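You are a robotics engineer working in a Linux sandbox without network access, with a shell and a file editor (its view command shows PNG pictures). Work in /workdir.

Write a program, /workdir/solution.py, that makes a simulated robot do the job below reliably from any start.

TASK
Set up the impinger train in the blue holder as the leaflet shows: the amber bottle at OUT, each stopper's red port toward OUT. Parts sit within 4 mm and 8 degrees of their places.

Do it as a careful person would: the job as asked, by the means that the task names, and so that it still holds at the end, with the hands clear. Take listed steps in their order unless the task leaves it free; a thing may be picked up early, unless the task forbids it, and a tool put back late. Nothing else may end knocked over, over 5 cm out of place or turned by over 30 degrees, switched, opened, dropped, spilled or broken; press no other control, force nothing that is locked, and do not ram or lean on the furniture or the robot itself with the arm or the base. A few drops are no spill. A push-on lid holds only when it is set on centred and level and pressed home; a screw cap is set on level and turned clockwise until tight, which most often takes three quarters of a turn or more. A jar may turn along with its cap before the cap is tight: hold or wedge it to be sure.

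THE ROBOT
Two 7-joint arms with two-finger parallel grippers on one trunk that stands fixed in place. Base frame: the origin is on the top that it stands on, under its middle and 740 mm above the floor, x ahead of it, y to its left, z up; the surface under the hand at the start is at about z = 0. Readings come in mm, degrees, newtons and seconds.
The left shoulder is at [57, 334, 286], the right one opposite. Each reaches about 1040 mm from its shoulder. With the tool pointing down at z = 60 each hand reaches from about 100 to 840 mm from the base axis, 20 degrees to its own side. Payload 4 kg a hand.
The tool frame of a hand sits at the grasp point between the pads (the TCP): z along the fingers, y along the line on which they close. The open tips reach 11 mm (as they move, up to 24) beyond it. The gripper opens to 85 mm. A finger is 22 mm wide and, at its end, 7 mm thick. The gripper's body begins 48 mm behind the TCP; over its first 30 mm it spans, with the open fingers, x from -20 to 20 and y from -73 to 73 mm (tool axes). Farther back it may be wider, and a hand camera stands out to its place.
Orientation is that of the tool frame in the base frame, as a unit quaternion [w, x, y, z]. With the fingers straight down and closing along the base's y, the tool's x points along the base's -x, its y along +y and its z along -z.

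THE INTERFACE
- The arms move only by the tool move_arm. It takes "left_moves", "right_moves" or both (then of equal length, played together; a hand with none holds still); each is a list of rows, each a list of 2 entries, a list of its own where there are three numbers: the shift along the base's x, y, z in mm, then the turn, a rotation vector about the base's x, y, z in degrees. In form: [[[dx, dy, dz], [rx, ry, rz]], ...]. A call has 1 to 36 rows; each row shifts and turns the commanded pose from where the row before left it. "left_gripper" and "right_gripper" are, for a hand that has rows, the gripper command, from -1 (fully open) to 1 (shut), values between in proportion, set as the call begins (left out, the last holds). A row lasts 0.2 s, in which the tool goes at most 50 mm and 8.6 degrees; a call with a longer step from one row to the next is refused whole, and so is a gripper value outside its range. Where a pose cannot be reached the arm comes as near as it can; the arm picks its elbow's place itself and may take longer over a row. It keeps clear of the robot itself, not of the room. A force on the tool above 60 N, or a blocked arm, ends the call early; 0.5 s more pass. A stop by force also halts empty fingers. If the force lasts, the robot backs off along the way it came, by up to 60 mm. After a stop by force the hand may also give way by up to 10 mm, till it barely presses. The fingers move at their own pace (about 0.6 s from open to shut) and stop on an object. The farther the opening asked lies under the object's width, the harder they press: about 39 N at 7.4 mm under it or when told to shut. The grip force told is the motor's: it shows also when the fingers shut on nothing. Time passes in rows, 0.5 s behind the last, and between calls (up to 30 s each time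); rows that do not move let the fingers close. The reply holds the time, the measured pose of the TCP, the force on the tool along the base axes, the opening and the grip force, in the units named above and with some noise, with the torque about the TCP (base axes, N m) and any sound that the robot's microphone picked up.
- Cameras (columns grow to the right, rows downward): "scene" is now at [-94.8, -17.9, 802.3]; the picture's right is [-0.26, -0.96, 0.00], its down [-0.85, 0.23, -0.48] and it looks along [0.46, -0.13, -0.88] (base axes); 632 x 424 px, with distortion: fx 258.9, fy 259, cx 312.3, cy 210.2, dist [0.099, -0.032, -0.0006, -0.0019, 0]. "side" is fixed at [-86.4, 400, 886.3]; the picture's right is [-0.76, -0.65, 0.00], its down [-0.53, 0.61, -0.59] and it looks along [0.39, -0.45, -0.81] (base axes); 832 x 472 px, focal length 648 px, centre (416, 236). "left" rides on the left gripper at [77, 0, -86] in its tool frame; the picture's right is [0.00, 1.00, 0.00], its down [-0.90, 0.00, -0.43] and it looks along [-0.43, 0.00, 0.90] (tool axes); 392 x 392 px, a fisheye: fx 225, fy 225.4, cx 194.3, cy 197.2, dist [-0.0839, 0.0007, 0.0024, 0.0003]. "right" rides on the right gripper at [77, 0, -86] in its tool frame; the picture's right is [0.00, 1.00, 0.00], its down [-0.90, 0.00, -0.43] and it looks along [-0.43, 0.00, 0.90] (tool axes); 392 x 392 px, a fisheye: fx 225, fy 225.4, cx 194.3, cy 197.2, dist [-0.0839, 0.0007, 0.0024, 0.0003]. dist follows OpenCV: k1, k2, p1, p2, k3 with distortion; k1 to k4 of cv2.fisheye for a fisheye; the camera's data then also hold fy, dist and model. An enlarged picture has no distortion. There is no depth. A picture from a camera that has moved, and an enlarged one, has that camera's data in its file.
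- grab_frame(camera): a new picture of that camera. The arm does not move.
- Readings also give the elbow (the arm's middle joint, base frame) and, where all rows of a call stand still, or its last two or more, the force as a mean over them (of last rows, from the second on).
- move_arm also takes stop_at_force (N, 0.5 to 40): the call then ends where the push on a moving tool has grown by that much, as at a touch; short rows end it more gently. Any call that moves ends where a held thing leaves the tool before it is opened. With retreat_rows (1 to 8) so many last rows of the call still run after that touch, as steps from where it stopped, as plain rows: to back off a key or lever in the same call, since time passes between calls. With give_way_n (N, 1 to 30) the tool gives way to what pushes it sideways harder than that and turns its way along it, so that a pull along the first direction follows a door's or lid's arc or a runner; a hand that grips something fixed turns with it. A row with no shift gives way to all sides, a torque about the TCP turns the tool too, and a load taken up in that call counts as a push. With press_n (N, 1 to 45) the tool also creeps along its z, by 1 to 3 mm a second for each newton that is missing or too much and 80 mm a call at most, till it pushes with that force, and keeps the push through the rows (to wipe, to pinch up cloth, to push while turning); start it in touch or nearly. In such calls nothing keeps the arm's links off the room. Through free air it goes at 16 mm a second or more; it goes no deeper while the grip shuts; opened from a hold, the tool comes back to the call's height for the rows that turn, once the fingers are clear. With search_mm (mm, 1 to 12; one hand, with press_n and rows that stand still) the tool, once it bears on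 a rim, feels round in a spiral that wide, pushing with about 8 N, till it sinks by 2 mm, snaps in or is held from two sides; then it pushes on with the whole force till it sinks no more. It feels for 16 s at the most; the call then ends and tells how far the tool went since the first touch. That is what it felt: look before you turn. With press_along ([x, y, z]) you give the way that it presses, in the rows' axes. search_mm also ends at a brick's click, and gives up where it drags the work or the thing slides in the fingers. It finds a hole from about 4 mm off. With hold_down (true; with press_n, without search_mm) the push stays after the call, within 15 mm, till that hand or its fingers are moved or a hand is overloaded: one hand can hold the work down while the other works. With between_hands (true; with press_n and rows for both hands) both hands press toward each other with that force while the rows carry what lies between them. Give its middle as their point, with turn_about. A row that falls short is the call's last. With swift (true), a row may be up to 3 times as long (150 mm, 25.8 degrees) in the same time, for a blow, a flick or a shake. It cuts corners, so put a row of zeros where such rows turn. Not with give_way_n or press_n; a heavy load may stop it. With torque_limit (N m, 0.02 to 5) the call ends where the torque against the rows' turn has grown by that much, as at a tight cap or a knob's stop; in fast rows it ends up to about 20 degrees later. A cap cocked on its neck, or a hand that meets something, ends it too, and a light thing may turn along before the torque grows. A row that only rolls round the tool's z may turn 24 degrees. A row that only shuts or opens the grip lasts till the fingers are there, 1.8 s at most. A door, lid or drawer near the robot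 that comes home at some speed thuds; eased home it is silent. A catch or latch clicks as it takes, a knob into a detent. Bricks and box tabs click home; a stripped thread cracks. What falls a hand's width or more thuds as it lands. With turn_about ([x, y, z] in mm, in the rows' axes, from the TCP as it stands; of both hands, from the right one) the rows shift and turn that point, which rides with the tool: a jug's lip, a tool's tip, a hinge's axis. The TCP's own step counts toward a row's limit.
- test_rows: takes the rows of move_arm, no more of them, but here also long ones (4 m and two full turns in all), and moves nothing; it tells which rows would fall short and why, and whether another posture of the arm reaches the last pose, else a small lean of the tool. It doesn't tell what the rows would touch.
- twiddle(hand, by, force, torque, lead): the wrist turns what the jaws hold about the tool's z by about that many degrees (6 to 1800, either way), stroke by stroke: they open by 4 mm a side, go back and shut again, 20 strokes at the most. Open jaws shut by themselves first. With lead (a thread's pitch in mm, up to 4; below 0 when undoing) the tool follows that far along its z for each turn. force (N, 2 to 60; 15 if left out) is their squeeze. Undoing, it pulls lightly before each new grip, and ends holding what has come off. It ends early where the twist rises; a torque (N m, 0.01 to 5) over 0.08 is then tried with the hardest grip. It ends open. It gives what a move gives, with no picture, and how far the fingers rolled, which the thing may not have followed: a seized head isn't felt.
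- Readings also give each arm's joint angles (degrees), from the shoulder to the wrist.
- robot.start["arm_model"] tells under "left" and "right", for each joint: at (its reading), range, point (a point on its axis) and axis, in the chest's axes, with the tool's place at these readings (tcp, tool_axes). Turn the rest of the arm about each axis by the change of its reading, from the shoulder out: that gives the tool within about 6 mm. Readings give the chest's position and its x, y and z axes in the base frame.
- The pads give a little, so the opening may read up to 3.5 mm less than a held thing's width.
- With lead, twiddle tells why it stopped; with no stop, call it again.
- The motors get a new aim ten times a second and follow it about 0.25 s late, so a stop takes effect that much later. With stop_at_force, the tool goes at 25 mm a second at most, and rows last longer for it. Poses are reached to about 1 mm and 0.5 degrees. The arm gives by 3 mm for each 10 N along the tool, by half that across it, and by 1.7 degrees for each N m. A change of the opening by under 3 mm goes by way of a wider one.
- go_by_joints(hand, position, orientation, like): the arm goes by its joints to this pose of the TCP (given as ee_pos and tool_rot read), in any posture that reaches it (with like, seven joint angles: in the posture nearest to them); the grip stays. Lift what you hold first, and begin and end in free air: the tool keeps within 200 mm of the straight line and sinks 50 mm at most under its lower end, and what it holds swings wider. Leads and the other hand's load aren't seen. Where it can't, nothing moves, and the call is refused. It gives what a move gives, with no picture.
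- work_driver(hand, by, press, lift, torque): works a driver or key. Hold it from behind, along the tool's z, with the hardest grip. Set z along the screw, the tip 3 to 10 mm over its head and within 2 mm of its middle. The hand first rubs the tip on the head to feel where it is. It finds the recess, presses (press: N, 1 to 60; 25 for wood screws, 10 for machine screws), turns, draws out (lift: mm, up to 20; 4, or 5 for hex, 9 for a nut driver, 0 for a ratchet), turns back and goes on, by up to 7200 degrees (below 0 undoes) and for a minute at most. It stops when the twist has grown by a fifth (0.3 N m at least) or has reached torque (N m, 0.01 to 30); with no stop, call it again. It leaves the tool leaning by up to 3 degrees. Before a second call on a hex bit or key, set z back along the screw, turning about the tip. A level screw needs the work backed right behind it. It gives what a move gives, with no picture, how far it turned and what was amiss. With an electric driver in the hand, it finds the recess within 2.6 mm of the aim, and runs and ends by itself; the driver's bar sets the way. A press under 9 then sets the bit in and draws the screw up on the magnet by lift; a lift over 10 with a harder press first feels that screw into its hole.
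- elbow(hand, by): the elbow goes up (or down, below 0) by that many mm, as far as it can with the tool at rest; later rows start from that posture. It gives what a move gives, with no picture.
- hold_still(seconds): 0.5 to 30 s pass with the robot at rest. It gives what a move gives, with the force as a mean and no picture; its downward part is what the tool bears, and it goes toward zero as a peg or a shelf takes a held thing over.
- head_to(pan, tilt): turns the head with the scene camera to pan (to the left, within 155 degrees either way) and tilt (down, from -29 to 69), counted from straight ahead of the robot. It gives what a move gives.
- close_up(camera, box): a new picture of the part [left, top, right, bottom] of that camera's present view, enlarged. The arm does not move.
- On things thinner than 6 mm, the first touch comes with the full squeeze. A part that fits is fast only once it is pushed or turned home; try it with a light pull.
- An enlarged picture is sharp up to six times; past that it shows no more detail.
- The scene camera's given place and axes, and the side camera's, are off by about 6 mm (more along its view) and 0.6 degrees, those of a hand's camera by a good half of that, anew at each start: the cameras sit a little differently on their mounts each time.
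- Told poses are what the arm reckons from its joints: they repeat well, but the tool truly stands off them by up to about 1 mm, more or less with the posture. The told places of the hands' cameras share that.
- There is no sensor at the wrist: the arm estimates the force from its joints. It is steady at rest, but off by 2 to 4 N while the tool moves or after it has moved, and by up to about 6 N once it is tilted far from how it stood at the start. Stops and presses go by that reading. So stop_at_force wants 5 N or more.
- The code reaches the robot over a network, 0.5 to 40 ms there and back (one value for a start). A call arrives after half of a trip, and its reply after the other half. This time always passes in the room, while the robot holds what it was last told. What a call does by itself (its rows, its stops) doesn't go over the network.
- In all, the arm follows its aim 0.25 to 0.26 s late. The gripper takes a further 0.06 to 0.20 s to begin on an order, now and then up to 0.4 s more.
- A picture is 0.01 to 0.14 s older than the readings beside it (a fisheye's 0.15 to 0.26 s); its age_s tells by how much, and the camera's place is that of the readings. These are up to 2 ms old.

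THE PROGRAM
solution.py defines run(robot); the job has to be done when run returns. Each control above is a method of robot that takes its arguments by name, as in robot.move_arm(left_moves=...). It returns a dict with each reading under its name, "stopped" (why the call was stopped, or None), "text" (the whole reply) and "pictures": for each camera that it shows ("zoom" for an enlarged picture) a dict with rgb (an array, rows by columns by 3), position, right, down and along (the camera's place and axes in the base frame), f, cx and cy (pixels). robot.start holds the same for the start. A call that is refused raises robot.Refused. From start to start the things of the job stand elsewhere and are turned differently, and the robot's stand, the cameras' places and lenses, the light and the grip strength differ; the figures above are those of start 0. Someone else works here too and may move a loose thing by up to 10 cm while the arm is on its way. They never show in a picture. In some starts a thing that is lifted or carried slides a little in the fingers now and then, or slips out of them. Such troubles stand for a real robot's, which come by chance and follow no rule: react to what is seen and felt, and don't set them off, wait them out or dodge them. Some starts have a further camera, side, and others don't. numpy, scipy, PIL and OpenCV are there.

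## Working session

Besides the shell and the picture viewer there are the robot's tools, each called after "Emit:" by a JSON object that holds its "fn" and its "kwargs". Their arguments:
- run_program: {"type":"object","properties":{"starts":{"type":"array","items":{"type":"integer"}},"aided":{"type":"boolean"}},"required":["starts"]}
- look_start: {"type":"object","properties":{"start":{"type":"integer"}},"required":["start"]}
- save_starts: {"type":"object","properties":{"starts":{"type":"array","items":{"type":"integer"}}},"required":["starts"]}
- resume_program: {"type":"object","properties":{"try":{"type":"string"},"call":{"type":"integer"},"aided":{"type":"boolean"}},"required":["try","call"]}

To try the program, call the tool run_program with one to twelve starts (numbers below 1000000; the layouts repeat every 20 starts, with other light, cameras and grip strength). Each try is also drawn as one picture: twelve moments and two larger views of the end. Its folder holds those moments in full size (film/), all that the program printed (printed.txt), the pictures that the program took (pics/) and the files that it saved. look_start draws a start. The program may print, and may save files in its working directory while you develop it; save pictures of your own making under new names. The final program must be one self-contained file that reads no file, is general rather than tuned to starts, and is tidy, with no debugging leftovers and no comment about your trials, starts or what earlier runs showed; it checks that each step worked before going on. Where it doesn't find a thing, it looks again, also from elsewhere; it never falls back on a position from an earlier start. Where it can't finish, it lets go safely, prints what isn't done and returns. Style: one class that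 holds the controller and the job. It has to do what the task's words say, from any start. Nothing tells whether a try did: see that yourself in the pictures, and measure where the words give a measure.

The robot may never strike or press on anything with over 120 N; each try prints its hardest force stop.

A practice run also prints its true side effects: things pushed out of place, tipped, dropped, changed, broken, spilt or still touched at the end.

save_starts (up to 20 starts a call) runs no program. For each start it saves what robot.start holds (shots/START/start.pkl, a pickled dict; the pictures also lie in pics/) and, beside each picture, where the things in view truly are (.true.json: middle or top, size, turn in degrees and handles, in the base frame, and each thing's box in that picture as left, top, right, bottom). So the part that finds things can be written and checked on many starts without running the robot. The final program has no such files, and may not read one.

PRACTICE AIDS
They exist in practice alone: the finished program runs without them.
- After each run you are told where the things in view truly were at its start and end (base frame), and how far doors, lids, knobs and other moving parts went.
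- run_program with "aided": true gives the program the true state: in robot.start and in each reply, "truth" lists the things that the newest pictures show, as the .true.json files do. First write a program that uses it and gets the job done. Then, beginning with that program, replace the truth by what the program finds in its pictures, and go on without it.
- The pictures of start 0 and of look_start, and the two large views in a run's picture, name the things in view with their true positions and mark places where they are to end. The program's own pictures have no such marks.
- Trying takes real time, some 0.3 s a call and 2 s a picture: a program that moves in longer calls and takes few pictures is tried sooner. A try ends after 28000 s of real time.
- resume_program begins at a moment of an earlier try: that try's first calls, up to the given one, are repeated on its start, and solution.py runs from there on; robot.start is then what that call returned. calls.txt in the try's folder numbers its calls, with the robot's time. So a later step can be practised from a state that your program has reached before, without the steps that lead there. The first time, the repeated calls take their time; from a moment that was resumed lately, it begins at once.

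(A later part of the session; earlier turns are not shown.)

```bash
cd /workdir && cat src/e_job.py
```

```text
# ---------------------------------------------------------------- the job

STILL = [[0, 0, 0], [0, 0, 0]]
OPENING, RELEASE = 14, 8  # how much wider than a part the fingers open to take it and to let it go
GAP = 5  # how far over its socket a part is measured for the last time
DETOUR = 400  # the cost of setting a part down to take it anew
TRIES = 8


def without(things, *left_out):
    return [thing for thing in things if all(thing is not other for other in left_out)]


def downward(*steps):
    return [[[0, 0, -float(step)], [0, 0, 0]] for step in steps]


def outside(beyond):
    """The distance to a box from how far a point lies beyond each pair of its faces."""
    return length(np.maximum(beyond, 0)) + np.minimum(beyond.max(-1), 0)


class ImpingerJob:
    """Drives the robot through the leaflet's steps. A step that goes wrong raises RuntimeError and is tried again."""

    def __init__(self, robot):
        self.robot = robot
        self.troubles = RuntimeError, ValueError, robot.Refused
        self.now = robot.start
        self.lenses = {}
        self.mounts = {hand: CAMERA for hand in HANDS}
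        self.hand = None
        self.order = None
        self.held = None
        self.dropped = None
        self.holder = None
        self.fixtures = []
        self.loose = []
        self.slots = []
        self.surveys = 0

    # ------------------------------------------------------------ the controller

    def call(self, control, **arguments):
        reply = getattr(self.robot, control)(**arguments)
        if "left_ee_pos" in reply:
            self.now = reply
        return reply

    def reading(self, name):
        return self.now[f"{self.hand}_{name}"]

    def tool(self):
        return rigid(Rotation.from_quat(np.roll(self.reading("tool_rot"), -1)).as_matrix(), self.reading("ee_pos"))

    def switch_to(self, hand):
        self.hand = hand
        self.order = self.tool()

    def play(self, rows, width=None, **options):
        """Runs rows on the working hand and keeps track of its commanded pose; returns why they were stopped."""
        if width is not None:
            options[f"{self.hand}_gripper"] = float(np.clip(1 - 2 * width / 85, -1, 1))
        stopped = None
        while rows and not stopped:
            batch, rows = rows[:36], rows[36:]
            stopped = self.call("move_arm", **{f"{self.hand}_moves": batch}, **options)["stopped"]
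            for step, twist in batch:
                self.order = placed(turn(twist) @ self.order, self.order[:3, 3] + step)
            astray = stopped or apart(self.order, self.tool()) > 1.8
            self.order = between(self.order, self.tool(), 1 if astray else 0.3)
        if self.held and self.reading("width") < self.held.width - 4:
            name, self.held, self.dropped = self.held.kind.name, None, self.tool()[:3, 3]
            raise RuntimeError(f"the {name} left the fingers")
        return stopped

    def rows_to(self, poses, pace):
        """Rows that go straight from the commanded pose to each of these in turn."""
        legs = zip([self.order, *poses], poses)
        return [row for leg in legs if apart(*leg) > 0.05 for row in rows_along(leg, pace)] + [STILL]

    def rise(self, height, pace):
        self.play(self.rows_to([shift(z=height) @ self.order], pace))

    def creep(self, *poses):
        """Goes straight through the poses at a crawl; tells whether the hand met something on the way."""
        return bool(self.play(self.rows_to(poses, 5), stop_at_force=9))

    def by_joints(self, pose):
        side = HANDS[self.hand]
        like = posture(self.hand, pose)[0] * [-side, 1, 1, 1, side, 1, -side]
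        self.call("go_by_joints", hand=self.hand, position=pose[:3, 3].tolist(), like=like.tolist(),
                  orientation=np.roll(Rotation.from_matrix(pose[:3, :3]).as_quat(), 1).tolist())
        self.order = self.tool()

    def aloft(self, pose):
        """A pose high above the table from which the arm gets to this one."""
        way = bearing(pose[:3, 3] - shoulder(self.hand))
        roll = np.clip(posture(self.hand, pose)[0][6], -150, 150)
        return shift(*shoulder(self.hand)[:2]) @ turn(way * Z) @ shift(420, 0, 400) @ turn(roll * Z) @ OUTWARD

    def travel(self, pose, width=None):
        """Goes up, round and down to a pose, clear of all that is known."""
        for again in (False, True):
            if again or abs(self.reading("joint angles")[2]) > 75:
                self.rise(max(0, 340 - self.order[2, 3]), 40)
                self.by_joints(self.aloft(pose))
            roll = -HANDS[self.hand] * self.reading("joint angles")[6]
            arc = self.lifted(swing(self.hand, self.order, pose, roll))
            rows = self.rows_to([arc[0]], 35)[:-1] + rows_along(arc, 42)
            rows += rows_along([arc[-1], pose], 24) if arc[-1][2, 3] > pose[2, 3] + 0.1 else []
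            stopped = self.play(rows + [STILL], width)
            if stopped:
                raise RuntimeError(f"the arm was stopped: {stopped}")
            if apart(self.tool(), pose) < 6:
                return
        raise RuntimeError("the arm fell short")

    def balls(self, hand):
        """A hand and what it holds as balls in the tool frame."""
        balls = tool_balls(round(self.now[f"{hand}_width"]))
        return np.vstack([balls, part_balls(self.held.kind, self.held.pose)]) if self.held else balls

    def lifted(self, arc):
        """The arc, raised until the hand and what it holds pass over everything."""
        balls = self.balls(self.hand)
        near = length((arc[0] - arc[-1])[:2, 3]) < 110 and length(turn_of(arc[0] @ inverse(arc[-1]))) < 35
        gaps = self.obstacles(fixed=False)
        wanted = min(20, gaps(arc[[0, -1]], balls).min() - 1) if near else 20
        hanging = -(arc[:, 2, :3] @ balls[:, :3].T - balls[:, 3]).min()
        ends = arc[[0, -1], 2, 3]
        for height in np.arange(ends.min() if near else 135 + hanging, 480, 15):
            arc[:, 2, 3] = np.linspace(*np.maximum(ends, height), len(arc))
            if gaps(arc, balls).min() >= wanted:
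                break
        return arc

    def parking(self):
        side = HANDS[self.hand]
        return shift(300, 620 * side, 420) @ turn(-40 * side * Z) @ OUTWARD

    def use(self, hand):
        """Makes this the working hand; the other one waits out of the way."""
        if hand != self.hand:
            if apart(self.order, self.parking()) > 10:
                self.travel(self.parking())
            self.switch_to(hand)

    # ------------------------------------------------------------ cameras

    def look(self, point, radius, camera=None):
        """An enlarged picture of what lies within a radius of a point."""
        camera = camera or self.hand
        lens = self.lenses[camera]
        pose = self.tool() @ self.mounts[camera] if camera in HANDS else camera_pose(lens)
        rim = apply(inverse(pose), point) + radius * np.array([X, Y, -X, -Y])
        angles = np.arctan2(length(rim[:, :2]), rim[:, 2])
        spans = angles * (1 + lens["dist"][0] * angles ** 2) if camera in HANDS else np.tan(np.minimum(angles, 1.3))
        pixels = lens["f"] * spans[:, None] * unit(rim[:, :2]) + [lens["cx"], lens["cy"]]
        size = np.array(lens["rgb"].shape[1::-1])
        half = np.clip(np.ptp(pixels, axis=0).max() / 2, 20, size.min() / 2)
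        middle = np.clip(pixels.mean(0), half, size - half)
        shot = self.call("close_up", camera=camera, box=[*(middle - half).tolist(), *(middle + half).tolist()])
        shot = next(iter(shot["pictures"].values()))
        pose = camera_pose(shot) @ (inverse(CAMERA) @ self.mounts[camera] if camera in HANDS else np.eye(4))
        return picture(shot["rgb"], pose, shot["f"], (shot["cx"], shot["cy"]))

    def look_at(self, points, margin):
        """A picture of the hand's camera that takes in all these points."""
        eye = (self.tool() @ self.mounts[self.hand])[:3, 3]
        rays = unit(np.array(points) - eye)
        a, b = rays[list(np.unravel_index((rays @ rays.T).argmin(), (len(rays),) * 2))]
        distance = length(points[0] - eye)
        return self.look(eye + distance * unit(a + b), distance * length(a - b) / 2 + margin)

    def frame(self, camera):
        self.lenses[camera] = self.call("grab_frame", camera=camera)["pictures"][camera]

    def calibrate(self):
        """Finds how the hand's camera sits on its mount from the finger pads that it sees."""
        self.frame(self.hand)
        for twist in (0, 60, -60):
            if twist:
                self.travel(self.parking() @ turn(twist * Z))
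            views = []
            for width, points, radius in ((85, [(0, -45, -8), (0, 45, -8)], 28), (40, [(0, 0, 5)], 42)):
                self.play([STILL] * 4, width)
                for point in points:
                    pic = self.look(apply(self.tool(), point), radius)
                    views.append((picture(pic.rgb, CAMERA, pic.focal, pic.centre), pad_edges(self.reading("width"))))
            shifts = shifts_within((7, 7, 14), (0.5, 0.5, 1.5)) @ CAMERA[:3, :3].T
            pose = best_shift(views, np.eye(4), shifts, 2.0, blur=2.5)[1]
            pose = align(views, pose, CAMERA, (3, 3, 4, 0.3, 0.3, 0.3), (6, 4, 3, 2, 2), 1.0)
            if min(agreement(pic, form, pose) for pic, form in views) > 0.4:
                self.mounts[self.hand] = inverse(pose) @ CAMERA
                return
        raise RuntimeError(f"the {self.hand} camera does not show its fingers")

    def screen(self, *shown):
        """Tells which points the hand, the holder or a part other than those shown hides from an eye."""
        tool, width = self.tool(), self.reading("width")
        others = [(part.kind, part.pose) for part in without(self.seated(), *shown)]
        others += [(part.kind, tool @ part.pose) for part in without([self.held], None, *shown)]
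        into_holder = inverse(self.holder.pose @ HOLDER.middle)

        def hides(points, eye):
            covered = behind_fingers(tool, width, points, eye)
            covered |= outside(abs(apply(into_holder, points)) - HOLDER.half) < -1
            for what, pose in others:
                if len(points) and length((points - pose[:3, 3])[:, :2]).min() < 110:
                    covered |= hidden(what.form.opaque, apply(inverse(pose), points), apply(inverse(pose), eye))
            return covered
        return hides

    def viewpoint(self, hand, point, tips, like=None):
        """The cheapest pose, with its cost, from which the hand sees a point from above, its tips at this height."""
        outward = bearing(point - shoulder(hand))
        like = outward if like is None else bearing(like[:3, 0] - like[:3, 2] * like[2, 0] / like[2, 2])
        poses, costs = [], []
        choices = grid(range(-180, 180, 20), (20, 60, 100, 140), (0, 45, 100), (0, 18))
        for way, back, rise, lean in choices.reshape(-1, 4):
            pose = turn(lean * apply(turn(outward * Z), Y)) @ turn((like + way) * Z) @ OUTWARD
            poses.append(placed(pose, (point - back * pose[:3, 0]) * [1, 1, 0] + (tips + 22 + rise) * Z))
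            costs.append(abs(way) / 5 + abs(back - 20) / 5 + rise / 3 + lean)
        poses = np.array(poses)
        slack = posture(hand, poses)[1]
        costs = np.array(costs) + np.where(slack > 0, 2 * np.maximum(0, 10 - slack), np.inf)
        gaps, balls = self.obstacles(), self.balls(hand)
        screens = [s for s in self.solids(True) if length((s.start - point)[:2]) > 35]
        best = np.inf, None
        for i in np.argsort(costs):
            if costs[i] >= best[0]:
                break
            camera = poses[i] @ CAMERA
            if angle_between(point - camera[:3, 3], camera[:3, 2]) < 42 and gaps(poses[i:i + 1], balls)[0] > 8:
                cost = costs[i] + 15 * hidden(screens, point + 12 * np.array([X, Y, -X, -Y]), camera[:3, 3]).sum()
                best = min(best, (cost, poses[i]), key=lambda option: option[0])
        return best

    def go_over(self, point, tips, width=85, like=None):
        """Takes the hand that is best placed over a point, if any is; like is a hand with its next pose."""
        options = []
        for hand in HANDS:
            liked = bool(like) and like[0] == hand
            cost, pose = self.viewpoint(hand, point, tips, like[1] if liked else None)
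            cost += length((point - shoulder(hand))[:2]) / 10 + 12 * (hand != self.hand) - 60 * liked
            options.append((cost, hand, pose))
        _, hand, pose = min(options, key=lambda option: option[0])
        if pose is not None:
            self.use(hand)
            self.travel(pose, width)
        return pose is not None

    def sight(self, part, reach, freedom):
        """Measures a part that is not in the hand from where the hand is; returns how well it shows."""
        form = seen_as(part.kind, part.pose)
        corners = apply(part.pose, np.vstack([end for s in form.solids for end in s.ends]))
        middle = (corners.min(0) + corners.max(0)) / 2
        pic = self.look(middle, length(corners - middle).max() + 16)
        frame = inverse(part.pose) @ shift(*apply(part.pose, part.kind.mark))
        part.pose, score = locate(pic, form, [part.pose], frame, (reach, reach, 0), freedom, self.screen(part))
        return score

    # ------------------------------------------------------------ what stands where

    def seated(self):
        return without([slot.part for slot in self.slots], None)

    def solids(self, fixed, skip=()):
        """The parts, and with fixed the robot's own columns, as solids in the base frame."""
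        parts = without(self.loose + self.seated(), *skip)
        return ROBOT * fixed + [solid(*apply(part.pose, [s.start, s.start + s.long * s.axes[2]]), max(s.radii))
                                for part in parts for s in part.kind.form.solids]

    def obstacles(self, skip=(), fixed=True):
        """A function that gives, for each tool pose, how far its balls stay from everything."""
        solids = self.solids(fixed, skip)
        starts, axes = np.array([[s.start, s.axes[2]] for s in solids]).reshape(-1, 2, 3).transpose(1, 0, 2)
        halves, radii = np.array([[s.long / 2, max(s.radii)] for s in solids]).reshape(-1, 2).T
        middles, spans = starts + halves[:, None] * axes, (60 + halves + radii)[:, None]
        boxes = [(inverse(thing.pose @ thing.kind.middle), thing.kind.half) for thing in self.fixtures]

        def gaps(poses, balls):
            points = np.einsum("pij,bj->pbi", poses[:, :3, :3], balls[:, :3]) + poses[:, None, :3, 3]
            gap = points[..., 2] + 8
            for into, half in boxes:
                gap = np.minimum(gap, outside(abs(apply(into, points)) - half))
            points = points.reshape(-1, 3)
            close = ((middles > points.min(0) - spans) & (middles < points.max(0) + spans)).all(1)
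            if close.any():
                along = points @ axes[close].T - (middles * axes)[close].sum(1)
< truncated lines 294-430 >
...mouths[0] if len(mouths) > 1 else self.holder.pose[:3, 0])
        return shift(*mouths.mean(0) - slot.depth * Z) @ turn(way * Z)

    def strain(self, hand, tools, width, gaps, rise):
        """How awkward and how tight it is to get to each of these tool poses, and up from there."""
        slack = np.minimum(posture(hand, tools)[1], posture(hand, shift(z=rise + 30) @ tools)[1])
        fit = (slack > 0) & (lean_of(tools) < STEEPEST + 4)
        costs = np.where(fit, 4 * np.maximum(0, 12 - slack), np.inf)
        if fit.any():
            balls, tools = tool_balls(width), tools[fit]
            steps = shift(z=5) @ tools, shift(z=25) @ tools, tools @ shift(z=-25), tools @ shift(z=-50)
            room = np.min([gaps(step, balls) for step in steps], 0)
            free = np.minimum(room, gaps(tools, balls)) > 0.3
            costs[fit] += np.where(free, 2 * np.maximum(0, 8 - room) ** 2, np.inf)
        return costs

    def way_in(self, hand, slot, grasp, width, gaps):
        """The cost of the best turn about its axis with which a part, held so, goes into its slot, and that turn.

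        It favours a wrist in mid range and a camera on the OUT side, where the train is not built yet.
        """
        spins = np.array([turn(angle * Z) for angle in range(0, 360, slot.kind.period)])
        tools = self.target(slot) @ spins @ grasp
        costs = self.strain(hand, tools, round(width) + RELEASE, gaps, slot.depth)
        costs += abs(posture(hand, tools)[0][:, 6]) / 15 + 8 * (1 - tools[:, :3, 0] @ self.holder.pose[:3, 0])
        return costs.min(), spins[costs.argmin()]

    def plan(self, part, slot):
        """The best hand and grasp to take a part to its slot, or to a free spot if none leads there."""
        gaps = self.obstacles([part])
        ways = grasps(part.kind, part.pose)
        tools = np.array([part.pose @ way.grasp for way in ways])
        rng = np.random.default_rng(slot.tries)
        options = []
        for hand in HANDS:
            reach = sum(length((thing.pose[:3, 3] - shoulder(hand))[:2]) for thing in (part, self.holder))
            extra = reach / 25 + 10 * (hand != self.hand)
            options += [(way.cost + extra + 25 * part.misses * rng.random(), hand, way)
                        for way, slack in zip(ways, posture(hand, tools)[1]) if slack > 0]
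        best = SimpleNamespace(cost=np.inf, hand=None)
        for cost, hand, way in sorted(options, key=lambda option: option[0]):
            if cost >= best.cost:
                break
            cost += self.strain(hand, (part.pose @ way.grasp)[None], way.width + OPENING, gaps, slot.depth)[0]
            if cost < best.cost:
                cost += min(self.way_in(hand, slot, way.grasp, way.width, gaps)[0], DETOUR + 3 * lean_of(way.grasp))
                if cost < best.cost:
                    best = SimpleNamespace(**{**vars(way), "cost": cost, "hand": hand})
        return best

    def free_spot(self, slot):
        """A resting pose beside the holder for the held part, from which it can be taken to its slot."""
        held, gaps = self.held, self.obstacles()
        stances = [placed(held.origin, held.origin[2, 3] * Z)] * int(held.origin[2, 2] < 0.9)
        stances += [np.eye(4)] * (held.kind is not TUBE)
        stances += [] if stances else held.kind.rests[1][:1]
        spots = np.array([self.holder.pose @ shift(x, y) for x in range(-320, 321, 40) for y in (-150, -115, 110)])
        spots = spots[(gaps(spots, np.array([[0, 0, 60, 50]])) > 0) & (spots[:, 0, 3] > 150)]
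        poses = np.array([spot @ turn(way * Z) @ shift(*-apply(stance, held.point)[:2]) @ stance
                          for spot in spots for way in range(0, 360, 30) for stance in stances]).reshape(-1, 4, 4)
        costs = self.strain(self.hand, poses @ inverse(held.pose), round(held.width) + RELEASE, gaps, 40)
        costs += np.random.default_rng(slot.tries).uniform(0, 20, len(poses)) + 100 * (poses[:, 2, 2] < 0.9)
        options = [(costs[i] + self.plan(SimpleNamespace(kind=held.kind, pose=poses[i], misses=0), slot).cost, i)
                   for i in np.argsort(costs)[:12] if np.isfinite(costs[i])]
        if not options:
            raise RuntimeError(f"there is no room to set the {held.kind.name} down")
        return poses[min(options)[1]]

    # ------------------------------------------------------------ taking and putting

    def grip(self, part, slot):
        """Closes the fingers on a part."""
        what, way = part.kind, self.plan(part, slot)
        part.misses += 1
        if not way.hand:
            raise RuntimeError(f"the fingers cannot get at the {what.name}")
        self.use(way.hand)
        self.travel(part.pose @ way.grasp @ shift(z=-40), way.width + OPENING)
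        freedom = np.array([3, 3, 0, 0, 0, 0 if part.pose[2, 2] > 0.9 and what.period == 15 else 6])
        if self.sight(part, 7, freedom) < 0.42:
            part.score = min(part.score, 0.5) - 0.1
            raise RuntimeError(f"the {what.name} is not where it was")
        if self.creep(part.pose @ way.grasp @ shift(z=-38), part.pose @ way.grasp):
            raise RuntimeError(f"the fingers met something on their way to the {what.name}")
        if self.sight(part, 2.4, freedom / 2) < 0.3:
            raise RuntimeError(f"the {what.name} is not between the fingers")
        if apart(self.order, part.pose @ way.grasp) > 0.9:
            self.creep(part.pose @ way.grasp)
        self.play([STILL] * 4, max(0, way.width - 9))
        if abs(self.reading("width") - way.width) > 3.5:
            raise RuntimeError(f"the fingers did not get the {what.name}")
        pose = inverse(self.tool()) @ part.pose
        self.held = SimpleNamespace(kind=what, pose=shift(y=-apply(pose, way.point)[1]) @ pose, point=way.point,
                                    width=self.reading("width"), origin=part.pose)
        self.loose = without(self.loose, part)

    def check_grip(self, pic):
        """Measures how the held part sits in the fingers, and gives up the step if it has slid."""
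        held, tool, screen = self.held, self.tool(), self.screen(self.held)
        what, pose = held.kind, tool @ held.pose
        closing = held.pose[1, :3]
        across = unit(np.cross(closing, Z))
        frame = rigid(np.stack([across, closing, np.cross(across, closing)], 1), held.point)
        rolling = X * (what is BEND and held.width < 20) + Z * (what is STOPPER)
        firm = np.array([1, 0.7, 1.5, 0.5, 1.5, 1.5 * (what.period > 15)])
        found, score = locate(pic, what.form, [pose], frame, (1.8, 1.2, 0), firm + np.append(0 * X, rolling), screen)
        if score < 0.62:
            rolls = range(-24, 25, 8) if rolling.any() else [0]
            drops = range(0, 25 if what.width == 36 else 9, 8)
            guesses = [pose @ frame @ shift(z=-drop) @ turn(tilt * Y) @ turn(roll * rolling) @ inverse(frame)
                       for drop in drops for tilt in range(-24, 25, 6) for roll in rolls]
            loose = firm * [3, 1, 3, 1, 3, 1] + np.append(0 * X, 5 * rolling)
            slid, better = locate(pic, what.form, guesses, frame, (7, 0, 4.2), loose, screen)
            found = slid if better > max(score + 0.07, 0.35) else found
        held.pose = inverse(tool) @ found
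        if apart(found @ frame, pose @ frame) > 6:
            raise RuntimeError(f"the {what.name} slid in the fingers")

    def aim(self, slot, reach, least):
        """Measures the sockets and the held part in one picture; tells whether the sockets showed well enough."""
        tool = self.tool()
        points = [apply(self.target(slot), slot.depth * Z), (tool @ self.held.pose)[:3, 3], tool[:3, 3]]
        points += [apply(below.part.pose, socket) for below, socket in slot.sockets]
        pic = self.look_at(points, 44 if slot.kind.width > 30 else 31)
        self.check_grip(pic)
        shown = True
        for below, socket in slot.sockets:
            part = below.part
            freedom = [3, 3, 0, 0, 0, 0.3 if part is self.holder else 4 * (part.kind.period == 360)]
            pose, score = locate(pic, part.kind.form, [part.pose], shift(*socket), (reach, reach, 0), freedom,
                                 self.screen(part))
            shown &= score > least
            part.pose = pose if score > least else part.pose
        return shown

    def stand_off(self, hover, slot):
        """A pose beside and above this one from which the camera sees the sockets past the held part."""
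        aside = unit(hover[:3, 0] * [1, 1, 0]) * (32 + slot.kind.width)
        gaps, balls = self.obstacles(), self.balls(self.hand)
        for share in (1, 0.6, 0):
            for rise in range(20, 100, 10):
                pose = shift(*(rise * Z - share * aside)) @ hover
                across = np.linspace(shift(z=-12) @ pose, shift(z=rise - 12) @ hover, 6)
                if posture(self.hand, pose)[1] > 0 and gaps(across, balls).min() > 4:
                    return pose
        return shift(z=40) @ hover

    def insert(self, slot, spin):
        """Puts the held part into its sockets and pushes it home."""
        def tool_at(height):
            return shift(z=height) @ self.target(slot) @ spin @ inverse(self.held.pose)

        self.travel(self.stand_off(tool_at(slot.depth + GAP), slot))
        if not self.aim(slot, 5, 0.3):
            raise RuntimeError(f"the socket for the {slot.kind.name} does not show")
        hover = tool_at(slot.depth + GAP)
        self.creep(placed(hover, np.append(hover[:2, 3], self.order[2, 3])), hover)
        self.aim(slot, 1.8, 0.55)
        strides = int(np.ceil((slot.depth - 12) / 5))
        rows = downward(*[1.5] * 9, *np.diff(np.linspace(12, slot.depth, strides + 1)), *[1.5] * 7)
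        felt = self.play(self.rows_to([tool_at(slot.depth + GAP)], 5) + rows, stop_at_force=12)
        robust = slot.kind.width > 30 or slot.jams > 0
        if felt and robust and (self.tool() - tool_at(0))[2, 3] > 4:
            self.play([STILL] * 3, press_n=15, search_mm=3 + min(slot.jams, 2), press_along=[0, 0, -1])
        if not felt or abs((self.tool() - tool_at(0))[2, 3]) > 4:
            slot.jams += 1
            raise RuntimeError(f"the {slot.kind.name} does not go in")

    def release(self):
        """Opens the fingers and backs off; returns the part as it was left."""
        part = SimpleNamespace(kind=self.held.kind, pose=self.tool() @ self.held.pose, score=0.6, misses=0)
        width, self.held = self.held.width, None
        self.play([STILL] * 3, width + RELEASE)
        self.play(self.rows_to([self.order @ shift(z=-40)], 10))
        return part

    def set_down(self, pose):
        """Lowers the held part by feel to a resting pose and lets it go."""
        clear = 110 if self.held.kind is TUBE and pose[2, 2] > 0.9 else 30
        self.travel(shift(z=clear) @ pose @ inverse(self.held.pose))
        self.check_grip(self.look(apply(self.tool() @ self.held.pose, self.held.kind.mark), 60))
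        if not self.creep(*[shift(z=height) @ pose @ inverse(self.held.pose) for height in (clear - 2, 4)]):
            self.play(downward(*[1] * 12), stop_at_force=6)
        self.loose.append(self.release())

    def shows_seated(self, slot):
        """Whether a slot's part shows in its place, from where the hand is or else from above."""
        part, place = slot.part, self.target(slot)[:3, 3]
        upright = placed(turn(bearing(part.pose[:3, 0]) * Z), place)
        for least in (0.45, 0.33):
            part.pose = upright
            if self.sight(part, 3.6, [1.5, 1.5, 0, 0, 0, 4 * (part.kind.period > 15)]) > least:
                return True
            if least > 0.4:
                self.go_over(apply(upright, part.kind.mark), 215)
        return False

    def straighten(self, slot):
        """Turns a seated stopper until its red port points toward OUT."""
        for _ in range(3):
            if abs(self.skew(slot.part)) < 4.5:
                return
            part = slot.part
            self.grip(part, slot)
            self.creep(part.pose @ turn(self.skew(part) * Z) @ inverse(part.pose) @ self.order)
            slot.part = self.release()
            self.shows_seated(slot)
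        if abs(self.skew(slot.part)) > 7:
            raise RuntimeError("a stopper's red port does not point toward OUT")

    def fill(self, slot):
        """One try at a slot."""
        if not self.held:
            self.grip(self.seek(slot), slot)
            self.rise(135 if slot.kind is TUBE else 40, 12)
        cost, spin = self.way_in(self.hand, slot, inverse(self.held.pose), self.held.width, self.obstacles())
        if np.isinf(cost):
            self.set_down(self.free_spot(slot))
            return
        self.insert(slot, spin)
        slot.part = self.release()
        slot.done = self.shows_seated(slot)
        if not slot.done:
            slot.part, self.dropped = None, self.target(slot)[:3, 3]
        elif slot.kind is TUBE:
            slot.part, slot.sockets[0][0].part.kind = None, FITTED

    def inspect(self, slot):
        """Looks once more at a seated part, and sets a stopper straight that has been turned."""
        if not self.shows_seated(slot):
            raise RuntimeError(f"the {slot.part.kind.name} does not show in its place")
        if slot.kind is STOPPER:
            self.straighten(slot)

    def attempt(self, step, *arguments):
        """Runs a step and tells whether it ran through; after a mishap the hand backs off upward."""
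        try:
            step(*arguments)
            return True
        except self.troubles as trouble:
            print(trouble)
        try:
            if not self.held:
                self.play([STILL] * 3, min(85, self.reading("width") + RELEASE))
            self.rise(np.clip(270 - self.order[2, 3], 0, 130), 15)
        except self.troubles as trouble:
            print(trouble)
        return False

    def build(self):
        for slot in self.slots:
            while not slot.done:
                if slot.tries == TRIES:
                    return
                slot.tries += 1
                self.attempt(self.fill, slot)
            if slot.kind is STOPPER:
                self.attempt(self.straighten, slot)
        for slot in self.slots:
            if slot.part and slot.depth == 12:
                self.attempt(self.go_over, apply(slot.part.pose, slot.part.kind.mark), 205)
                slot.done = self.attempt(self.inspect, slot) or self.attempt(self.inspect, slot)

    def run(self):
        if all(self.attempt(step) for step in (self.prepare, self.find_station, self.survey)):
            self.build()
        for _ in range(3):
            if self.held:
                self.attempt(self.set_down, self.held.origin)
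        self.attempt(self.travel, self.parking())
        undone = [slot.kind.name for slot in self.slots if not slot.done] if self.slots else ["everything"]
        print("not done: " + ", ".join(undone) if undone else "the train is set up")


def run(robot):
    ImpingerJob(robot).run()
```

```bash
cd /workdir && sed -n 288,435p src/e_job.py
```

```text
            for into, half in boxes:
                gap = np.minimum(gap, outside(abs(apply(into, points)) - half))
            points = points.reshape(-1, 3)
            close = ((middles > points.min(0) - spans) & (middles < points.max(0) + spans)).all(1)
            if close.any():
                along = points @ axes[close].T - (middles * axes)[close].sum(1)
                squared = (points ** 2).sum(1)[:, None] - 2 * points @ middles[close].T + (middles[close] ** 2).sum(1)
                side = np.sqrt(np.maximum(squared - along ** 2, 0)) - radii[close]
                away = outside(np.stack([side, abs(along) - halves[close]], -1))
                gap = np.minimum(gap, away.min(1).reshape(gap.shape))
            return (gap - balls[:, 3]).min(1)
        return gaps

    def prepare(self):
        """Takes both hands out of the way and calibrates their cameras."""
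        for hand in HANDS:
            self.switch_to(hand)
            self.rise(400 - self.order[2, 3], 40)
        for hand in sorted(HANDS, key=lambda hand: -self.now[f"{hand}_ee_pos"][1] * HANDS[hand]):
            self.switch_to(hand)
            self.by_joints(self.parking())
        for hand in HANDS:
            self.use(hand)
            self.calibrate()

    def head_on(self, point, radius):
        self.call("head_to", pan=float(bearing(point + 90 * X)), tilt=60)
        self.frame("scene")
        return self.look(point, radius, "scene")

    def find_station(self):
        """Finds the holder, its OUT end and the fixed things around it."""
        for x, y in ((300, -200), (300, 150), (300, -500), (300, 450), (550, -300), (550, 300)):
            holder = holder_in(self.head_on(np.array([x, y, HOLDER_TOP]), 300))
            if holder is not None:
                break
        else:
            raise RuntimeError("the blue holder is not in sight")
        pic = self.head_on(holder[:3, 3], 190)
        holder = next(pose for pose in (holder_in(pic), holder) if pose is not None)
        self.holder = SimpleNamespace(kind=HOLDER, pose=holder)
        self.fixtures = [self.holder]
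        for what, guess, radius, reach in ((LEAFLET, shift(0, 200), 380, 140), (PLATE, shift(200), 230, 100)):
            pic_of = self.look(apply(holder @ guess @ what.middle, (0, 0, what.half[2])), radius, "scene")
            pose = spot(pic_of, what.form, holder @ guess, reach, range(-14, 15, 2), 4)
            if pose is not None or what is LEAFLET:
                self.fixtures.append(SimpleNamespace(kind=what, pose=holder @ guess if pose is None else pose))
        top = apply(holder, HOLDER_TOP * Z)
        for tips in (260, 330):
            exact = holder_in(self.look(top, 150)) if self.go_over(top, tips) else None
            if exact is not None:
                break
        else:
            raise RuntimeError("the hand's camera does not show the holder")
        exact = exact if exact[:3, 0] @ holder[:3, 0] > 0 else exact @ turn(180 * Z)
        for thing in self.fixtures:
            thing.pose = shift(*(exact - holder)[:3, 3]) @ thing.pose
        self.holder.pose = exact if shows_arrow(pic, holder) else exact @ turn(180 * Z)
        self.slots = train(self.holder)

    def note(self, pic, close, fallen):
        """Enters the loose parts in a picture into the map; a close one overrules what was seen before."""
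        gaps, fingers = self.obstacles(self.loose), self.screen()

        def in_sight(point, eye):
            ray = point + np.arange(2, min(eye[2] - point[2], 260), 6)[:, None] * (eye - point) / (eye - point)[2]
            return (length((point - self.holder.pose[:3, 3])[:2]) < 900 and not fingers(point[None], eye)[0]
                    and gaps(np.eye(4)[None], np.pad(ray, ((0, 0), (0, 1))))[0] > 0)

        finds = detect(pic, in_sight, fingers, fallen)
        for part in finds:
            rivals = [old for old in self.loose if overlap(part, old)]
            part.misses = max([old.misses for old in rivals if old.kind is part.kind], default=0)
            if all(part.score + 0.25 * close > old.score for old in rivals):
                self.loose = without(self.loose, *rivals) + [part]
        for old in without(self.loose, *finds) * close:
            if in_full(pic, old.kind, old.pose) and in_sight(apply(old.pose, old.kind.mark), pic.eye):
                pose = resting_fit(pic, old.kind, old.pose, 1.5, fingers)
                old.score = min(old.score, agreement(pic, seen_as(old.kind, pose), pose, 1.5, fingers))
        self.loose = [part for part in self.loose if part.score > 0.3]
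        return [part for part in self.loose if any(part is find for find in finds)]

    def scan(self, point, again):
        """The loose parts around a point of the table."""
        return self.note(self.look(point, 165), again, again) if self.go_over(point, 290) else []

    def survey(self, wanted=None):
        """Looks over the table around the holder, from other places each time, until the wanted kind shows."""
        again = self.surveys > 0
        aside = (0, 110, 55, 165)[self.surveys % 4]
        self.surveys += 1
        lanes = np.arange(-440 - 220 * again, 441 + 220 * again, 220) + aside + self.holder.pose[1, 3]
        reaches = np.arange(115 - aside / 2, 620 + 100 * again, 215)
        cells = [np.array([x, y, 20]) for i, y in enumerate(lanes) for x in reaches[::(-1) ** i]]
        leaflets = [inverse(thing.pose) for thing in self.fixtures if thing.kind is LEAFLET]
        for cell in cells[::1 if self.hand == "right" else -1]:
            if any(abs(x) < 120 and y > 100 for x, y, _ in (apply(into, cell) for into in leaflets)):
                continue
            if any(part.kind is wanted and part.score > 0.45 for part in self.scan(cell, again)):
                return
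        tubes = np.array([part.pose[:3, 3] for part in self.loose if part.kind is TUBE and part.pose[2, 2] > 0.9])
        tubes = tubes[length(tubes - np.median(tubes, 0)) < 90] if len(tubes) else tubes
        if len(tubes) > 1 and not any(thing.kind is RACK for thing in self.fixtures):
            along = np.linalg.svd(tubes - tubes.mean(0))[2][0]
            self.fixtures.append(SimpleNamespace(kind=RACK, pose=shift(*tubes.mean(0)[:2]) @ turn(bearing(along) * Z)))

    def seek(self, slot):
        """A loose part for a slot, seen afresh from above."""
        if self.dropped is not None:
            place, self.dropped = self.dropped, None
            self.scan(np.append(place[:2], 15), True)
        surveys = 0
        while True:
            parts = [part for part in self.loose if part.kind is slot.kind]
            if not parts:
                if surveys == 2:
                    raise RuntimeError(f"no {slot.kind.name} is in sight")
                surveys += 1
                self.survey(slot.kind)
                continue
            options = [(part, self.plan(part, slot)) for part in sorted(parts, key=lambda part: -part.score)[:4]]
            part, way = min(options, key=lambda option: min(option[1].cost, 500) + 300 * option[0].misses
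                            + 1500 * max(0, 0.55 - option[0].score))
            point = apply(part.pose, part.kind.mark)
            if self.go_over(point, 215 + 0.4 * point[2], 60, way.hand and (way.hand, part.pose @ way.grasp)):
                finds = self.note(self.look(point, 125), True, slot.tries > 1 or part.pose[2, 2] < 0.9)
                finds = [find for find in finds if find.kind is slot.kind]
                if finds:
                    return min(finds, key=lambda find: length(apply(find.pose, find.kind.mark) - point)
                               - 300 * find.score)
            self.loose = without(self.loose, part)

    # ------------------------------------------------------------ planning

    def skew(self, part):
        """By how much a seated part has to turn to point toward OUT."""
        return wrap(bearing(self.holder.pose[:3, 0]) - bearing(part.pose[:3, 0]))

    def target(self, slot):
        """Where a slot's part belongs. Going in there, it also draws a slightly skewed stopper straight."""
        mouths = np.array([apply(below.part.pose @ turn(np.clip(self.skew(below.part), -6, 6) * Z), socket)
                           for below, socket in slot.sockets])
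        way = bearing(mouths[1] - mouths[0] if len(mouths) > 1 else self.holder.pose[:3, 0])
        return shift(*mouths.mean(0) - slot.depth * Z) @ turn(way * Z)

    def strain(self, hand, tools, width, gaps, rise):
        """How awkward and how tight it is to get to each of these tool poses, and up from there."""
        slack = np.minimum(posture(hand, tools)[1], posture(hand, shift(z=rise + 30) @ tools)[1])
```

```bash
cd /workdir && cat tools/devwrap.py tools/dev.py tools/lg.sh tools/fv.py tools/build.sh; ls runs
```

```text
# ================= development logging (not part of the final file)
import pickle as _pk, time as _tm, traceback as _tb
np.set_printoptions(suppress=True, linewidth=200, precision=1)
_LOG = open('log.txt', 'w'); _FITS = []; _CALLS = []; _J = [None]
def _say(*a):
    print(*a, file=_LOG, flush=True)
_print0 = print
def print(*a, **k):
    if 'file' not in k and _J[0]: _print0('  !!', *a, file=_LOG, flush=True); a = (f'[{_J[0].step.split(" ")[0]}]', str(a[0])[:60])
    _print0(*a, **k)
_locate0 = locate
def _name(form):
    return next((k.name for k in KINDS if k.form is form), 'head' if form is TUBE_HEAD else 'holder' if form is HOLDER.form else 'fitted')
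def _truth(name, pose):
    key = {'clear bottle': 'clear', 'amber bottle': 'amber', 'head': 'dip', 'dip tube': 'dip', 'glass bend': 'bend', 'inlet filter': 'filter', 'hose barb': 'barb', 'fitted': 'stopper'}.get(name, name)
    c = apply(pose, [0, 0, {'clear': 50, 'amber': 50, 'dip': 58, 'filter': 23, 'barb': 23}.get(key, 20)])
    T = [t for t in _J[0].truth if key in t['name']]
    if not T: return f'c {c} yaw {bearing(pose[:3, 0]):.1f} tilt {angle_between(pose[:3, 2], Z):.1f}'
    t = min(T, key=lambda t: length(c - t['centre']))
    return f"c {c} err {c - t['centre']} yaw {bearing(pose[:3, 0]):.1f}/{t.get('yaw')} tilt {angle_between(pose[:3, 2], Z):.1f}/{t.get('tilt')}"
def locate(pic, form, guesses, frame, reach, freedom, screen):
    p, s = _locate0(pic, form, guesses, frame, reach, freedom, screen)
    j = _J[0]; import sys
    who = sys._getframe(1).f_code.co_name
    if who == 'sight': who = sys._getframe(2).f_code.co_name
    pose = guesses[0] if len(guesses) == 1 else j.tool() @ j.held.pose
    n = _name(form); d = inverse(pose @ frame) @ p @ frame; who += '*' * (len(guesses) > 1)
    _say(f'   fit #{getattr(pic, "n", 0)} {who} {n} s {s:.2f} d {d[:3, 3]} r {turn_of(d)}', _truth(n, p))
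    _FITS.append(dict(n=[getattr(pic, 'n', 0)], name=n, who=who, guess=pose, pose=p, score=s, frame=frame, reach=reach, freedom=freedom, tool=j.tool(), width=j.reading('width'),
                      cams=[(pic.pose, pic.focal, pic.centre)], held=j.held and (j.held.kind.name, j.held.pose, j.held.point, j.held.width), holder=j.holder.pose, hand=j.hand,
                      parts=[(s.part.kind.name, s.part.pose) for s in j.slots if s.part], step=j.step))
    return p, s
def _short(parts):
    return ' '.join(f"{p.kind.name.split()[0][:5]}{'' if p.pose[2,2] > .9 else '_L'}({p.pose[0,3]:.0f},{p.pose[1,3]:.0f}):{p.score*100:.0f}" for p in parts)
_Base = ImpingerJob
class ImpingerJob(_Base):
    def __init__(self, robot):
        super().__init__(robot); _J[0] = self; self.truth = robot.start.get('truth', []); self.n = 0; self.t0 = _tm.time(); self.step = ''
    def call(self, control, **k):
        self.n += 1
        try: r = super().call(control, **k)
        except self.robot.Refused as e:
            _say(self.n, control, 'REFUSED', e); raise
        self.truth = r.get('truth', self.truth)
        _CALLS.append((self.n, control, k, {a: b for a, b in r.items() if a != 'pictures'}))
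        if control in ('move_arm', 'go_by_joints'):
            rows = k.get(f'{self.hand}_moves', []); d = np.sum([x[0] for x in rows], 0) if rows else ''
            extra = [l for l in r['text'].split('\n') if not l.startswith(('t:', 'left_', 'right_', 'chest', 'head pan', 'left joints', 'right joints'))]
            _say(self.n, f't{r["t"]:.0f}', self.hand[0], control[:4], len(rows), d, {a: (round(b, 2) if isinstance(b, float) else b) for a, b in k.items() if 'moves' not in a and control == 'move_arm'} or '',
                 '->', np.array(self.reading('ee_pos')), 'F', np.array(self.reading('ft_force')), 'w', self.reading('width'), self.reading('grip_force'), r['stopped'] or '', ' | '.join(extra)[:300])
        return r
    def look(self, *a, **k):
        p = super().look(*a, **k); p.n = self.n; return p
    def note(self, pic, *a, **k):
        f = super().note(pic, *a, **k)
        _say(f'   note #{pic.n}', _short(f))
        _FITS.append(dict(n=[pic.n], name='note', who='note', cams=[(pic.pose, pic.focal, pic.centre)], finds=[(p.kind.name, p.pose, p.score) for p in f], step=self.step, tool=self.tool(), width=self.reading('width'),
                          holder=self.holder.pose, fixtures=[(('HOLDER', 'LEAFLET', 'PLATE', 'RACK')[[t.kind is k for k in (HOLDER, LEAFLET, PLATE, RACK)].index(True)], t.pose) for t in self.fixtures],
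                          loose=[(p.kind.name, p.pose, p.score) for p in self.loose], parts=[(s.part.kind.name, s.part.pose) for s in self.slots if s.part], hand=self.hand))
        return f
    def plan(self, part, slot):
        way = super().plan(part, slot); import sys
        if sys._getframe(1).f_code.co_name == 'grip':
            _say(f'  take {part.kind.name} {part.pose[:3,3]} {way.hand} cost {way.cost:.0f}', way.hand and f'lean {lean_of(part.pose@way.grasp):.0f}/{lean_of(way.grasp):.0f} w {way.width}')
        return way
    def set_down(self, pose):
        _say('  set down', pose[:3, 3], 'up', pose[:3, 2]); return super().set_down(pose)
    def attempt(self, step, *a):
        slot = a[0] if a and hasattr(a[0], 'sockets') else None
        if slot:
            i = [s is slot for s in self.slots].index(True)
            self.step = f'{i + 20 * (step.__name__ == "inspect")} {step.__name__} {slot.kind.name} try {slot.tries}'
            _say(f'== {self.step} real {_tm.time() - self.t0:.0f} cpu {_tm.process_time():.0f}')
        def traced(*a):
            try: step(*a)
            except ValueError: _say(_tb.format_exc()); raise
        try: return super().attempt(traced, *a)
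        finally: self.dump()
    def survey(self, *a):
        super().survey(*a)
        _say('MAP', _short(self.loose))
        _say('FIX', [(t.pose[:3, 3].round(1).tolist(), round(float(bearing(t.pose[:3, 0])), 1)) for t in self.fixtures])
    def dump(self):
        _pk.dump(dict(fits=_FITS, calls=_CALLS, mounts=self.mounts), open('dev.pkl', 'wb'))
    def run(self):
        try: super().run()
        except Exception:
            _say(_tb.format_exc()); _print0(_tb.format_exc()[-600:])
        _say('END real', round(_tm.time() - self.t0), 'cpu', round(_tm.process_time())); self.dump()
import sys,glob,pickle,json,time
sys.path.insert(0,'/workdir/tools')
import numpy as np
np.set_printoptions(suppress=True,linewidth=200,precision=2)
from mont import mont
exec(''.join(open(f).read() for f in sorted(glob.glob('/workdir/src/*.py'))))
def frompic(p,c=np.eye(4)):
    M=np.stack([p['right'],p['down'],p['along']],1); u,_,vt=np.linalg.svd(M); T=np.eye(4); T[:3,:3]=u@vt; T[:3,3]=p['position']
    return picture(p['rgb'],T@c,p['f'],(p['cx'],p['cy']))
def loadpic(path,c=np.eye(4)):
    from PIL import Image
    p=json.load(open(path[:-4]+'.json')); p['rgb']=np.array(Image.open(path).convert('RGB')); return frompic(p,c)
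def drawfit(pic,items,scale=1.5,step=1.0,screen=None,gamma=1,text=''):
    im=cv2.resize((255*(pic.rgb/255)**gamma).astype(np.uint8),None,fx=scale,fy=scale,interpolation=cv2.INTER_CUBIC)
    for form,pose in items:
        for u in outline(pic,form,pose,step,screen)[1]:
            cv2.circle(im,tuple(np.round(((u+.5)*scale-.5)*16).astype(int)),12,(0,255,255),-1,cv2.LINE_AA,4)
    if text: cv2.putText(im,text,(3,14),0,.45,(255,0,255),1,cv2.LINE_AA)
    return im
def truth0(s):
    seen={}
    for f in glob.glob(f'/workdir/shots/{s%20}/pics/*.true.json'):
        d=json.load(open(f)); d=d['things'] if isinstance(d,dict) and 'things' in d else d
        for t in d: seen[(t['name'],tuple(t['centre']))]=t
    return list(seen.values())
#!/bin/bash
# usage: lg.sh run from to   (compact log between step numbers)
awk -v a="$2" -v b="$3" '/^== /{on=($2>=a && $2<=b)} on' /workdir/runs/$1/log.txt | sed -E 's/stopped in row ([0-9]+) \([a-z]+ hand\): the force on the tool changed.*/STOP \1/; s/\[ +/[/g; s/ +/ /g; s/ \]/]/g; s/.(left|right)_gripper.: /g/; s/.stop_at_force.: /saf/; s/, .press_along.: \[0, 0, -1\]//; s/ move / /; s/-0\. /0 /g; s/-0\.\]/0]/g; s/\. / /g; s/\.\]/]/g'
exec(open('tools/dev.py').read())
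from PIL import Image
FORMS={k.name:k.form for k in KINDS}; FORMS['head']=TUBE_HEAD; FORMS['holder']=HOLDER.form; KN={k.name:k for k in KINDS}
_D={}
def dev(run):
    if run not in _D: _D[run]=pickle.load(open(f'/workdir/runs/{run}/dev.pkl','rb'))
    return _D[run]
_Z={}
def rgbof(run,n):
    if run not in _Z: _Z[run]=dict(zip([c[0] for c in dev(run)['calls'] if c[1]=='close_up'],sorted(glob.glob(f'/workdir/runs/{run}/pics/*_zoom.png'),key=lambda f:int(f.split('/')[-1].split('_')[0]))))
    return np.array(Image.open(_Z[run][n]).convert('RGB'))
def fits(run,n): return [f for f in dev(run)['fits'] if f['n'][-1]==n]
def picof(run,n):
    f=fits(run,n)[0]; p=picture(rgbof(run,n),*f['cams'][-1]); return p
OFF=1
def screen_of(f,extra=()):
    def hides(points,eye):
        c=behind_fingers(f['tool'],f['width'],points,eye)
        for name,pose in extra: c|=hidden(KN[name].form.opaque,apply(inverse(pose),points),apply(inverse(pose),eye))
        return c
    return hides
def show(run,n,scale=1.25,draw=True):
    pic=picof(run,n); F=fits(run,n)
    if F[0]['name']=='note': return drawfit(pic,[(FORMS[a],p) for a,p,s in F[0]['finds']]*draw,scale,2.5,text=f'{n}')
    return drawfit(pic,[(FORMS[f['name']],f['pose']) for f in F]*draw,scale,1.5,screen_of(F[0]),.8,f'{n} '+' '.join(f"{f['score']:.2f}" for f in F))
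if __name__=='__main__':
    ims=[]; draw=True
    for a in sys.argv[1:]:
        if a=='raw': draw=False
        elif '_' in a: run=a
        else: ims.append(show(run,int(a),draw=draw))
    mont('tmp/a.png',ims,4)
#!/bin/bash
cd /workdir
cat src/*.py > solution.py
if [ "$1" != final ]; then cat tools/devwrap.py >> solution.py; fi
if [ -n "$2" ]; then cat "$2" >> solution.py; fi
python3 -c "import solution" && wc -l solution.py
002_start0
003_start0
004_start0
005_start0
005_start20
006_start0
006_start1
006_start2
006_start3
006_start4
006_start5
006_start6
006_start7
006_start8
006_start9
007_start0
007_start6
008_start0
008_start19
008_start2
008_start20
008_start3
008_start5
008_start6
008_start7
```

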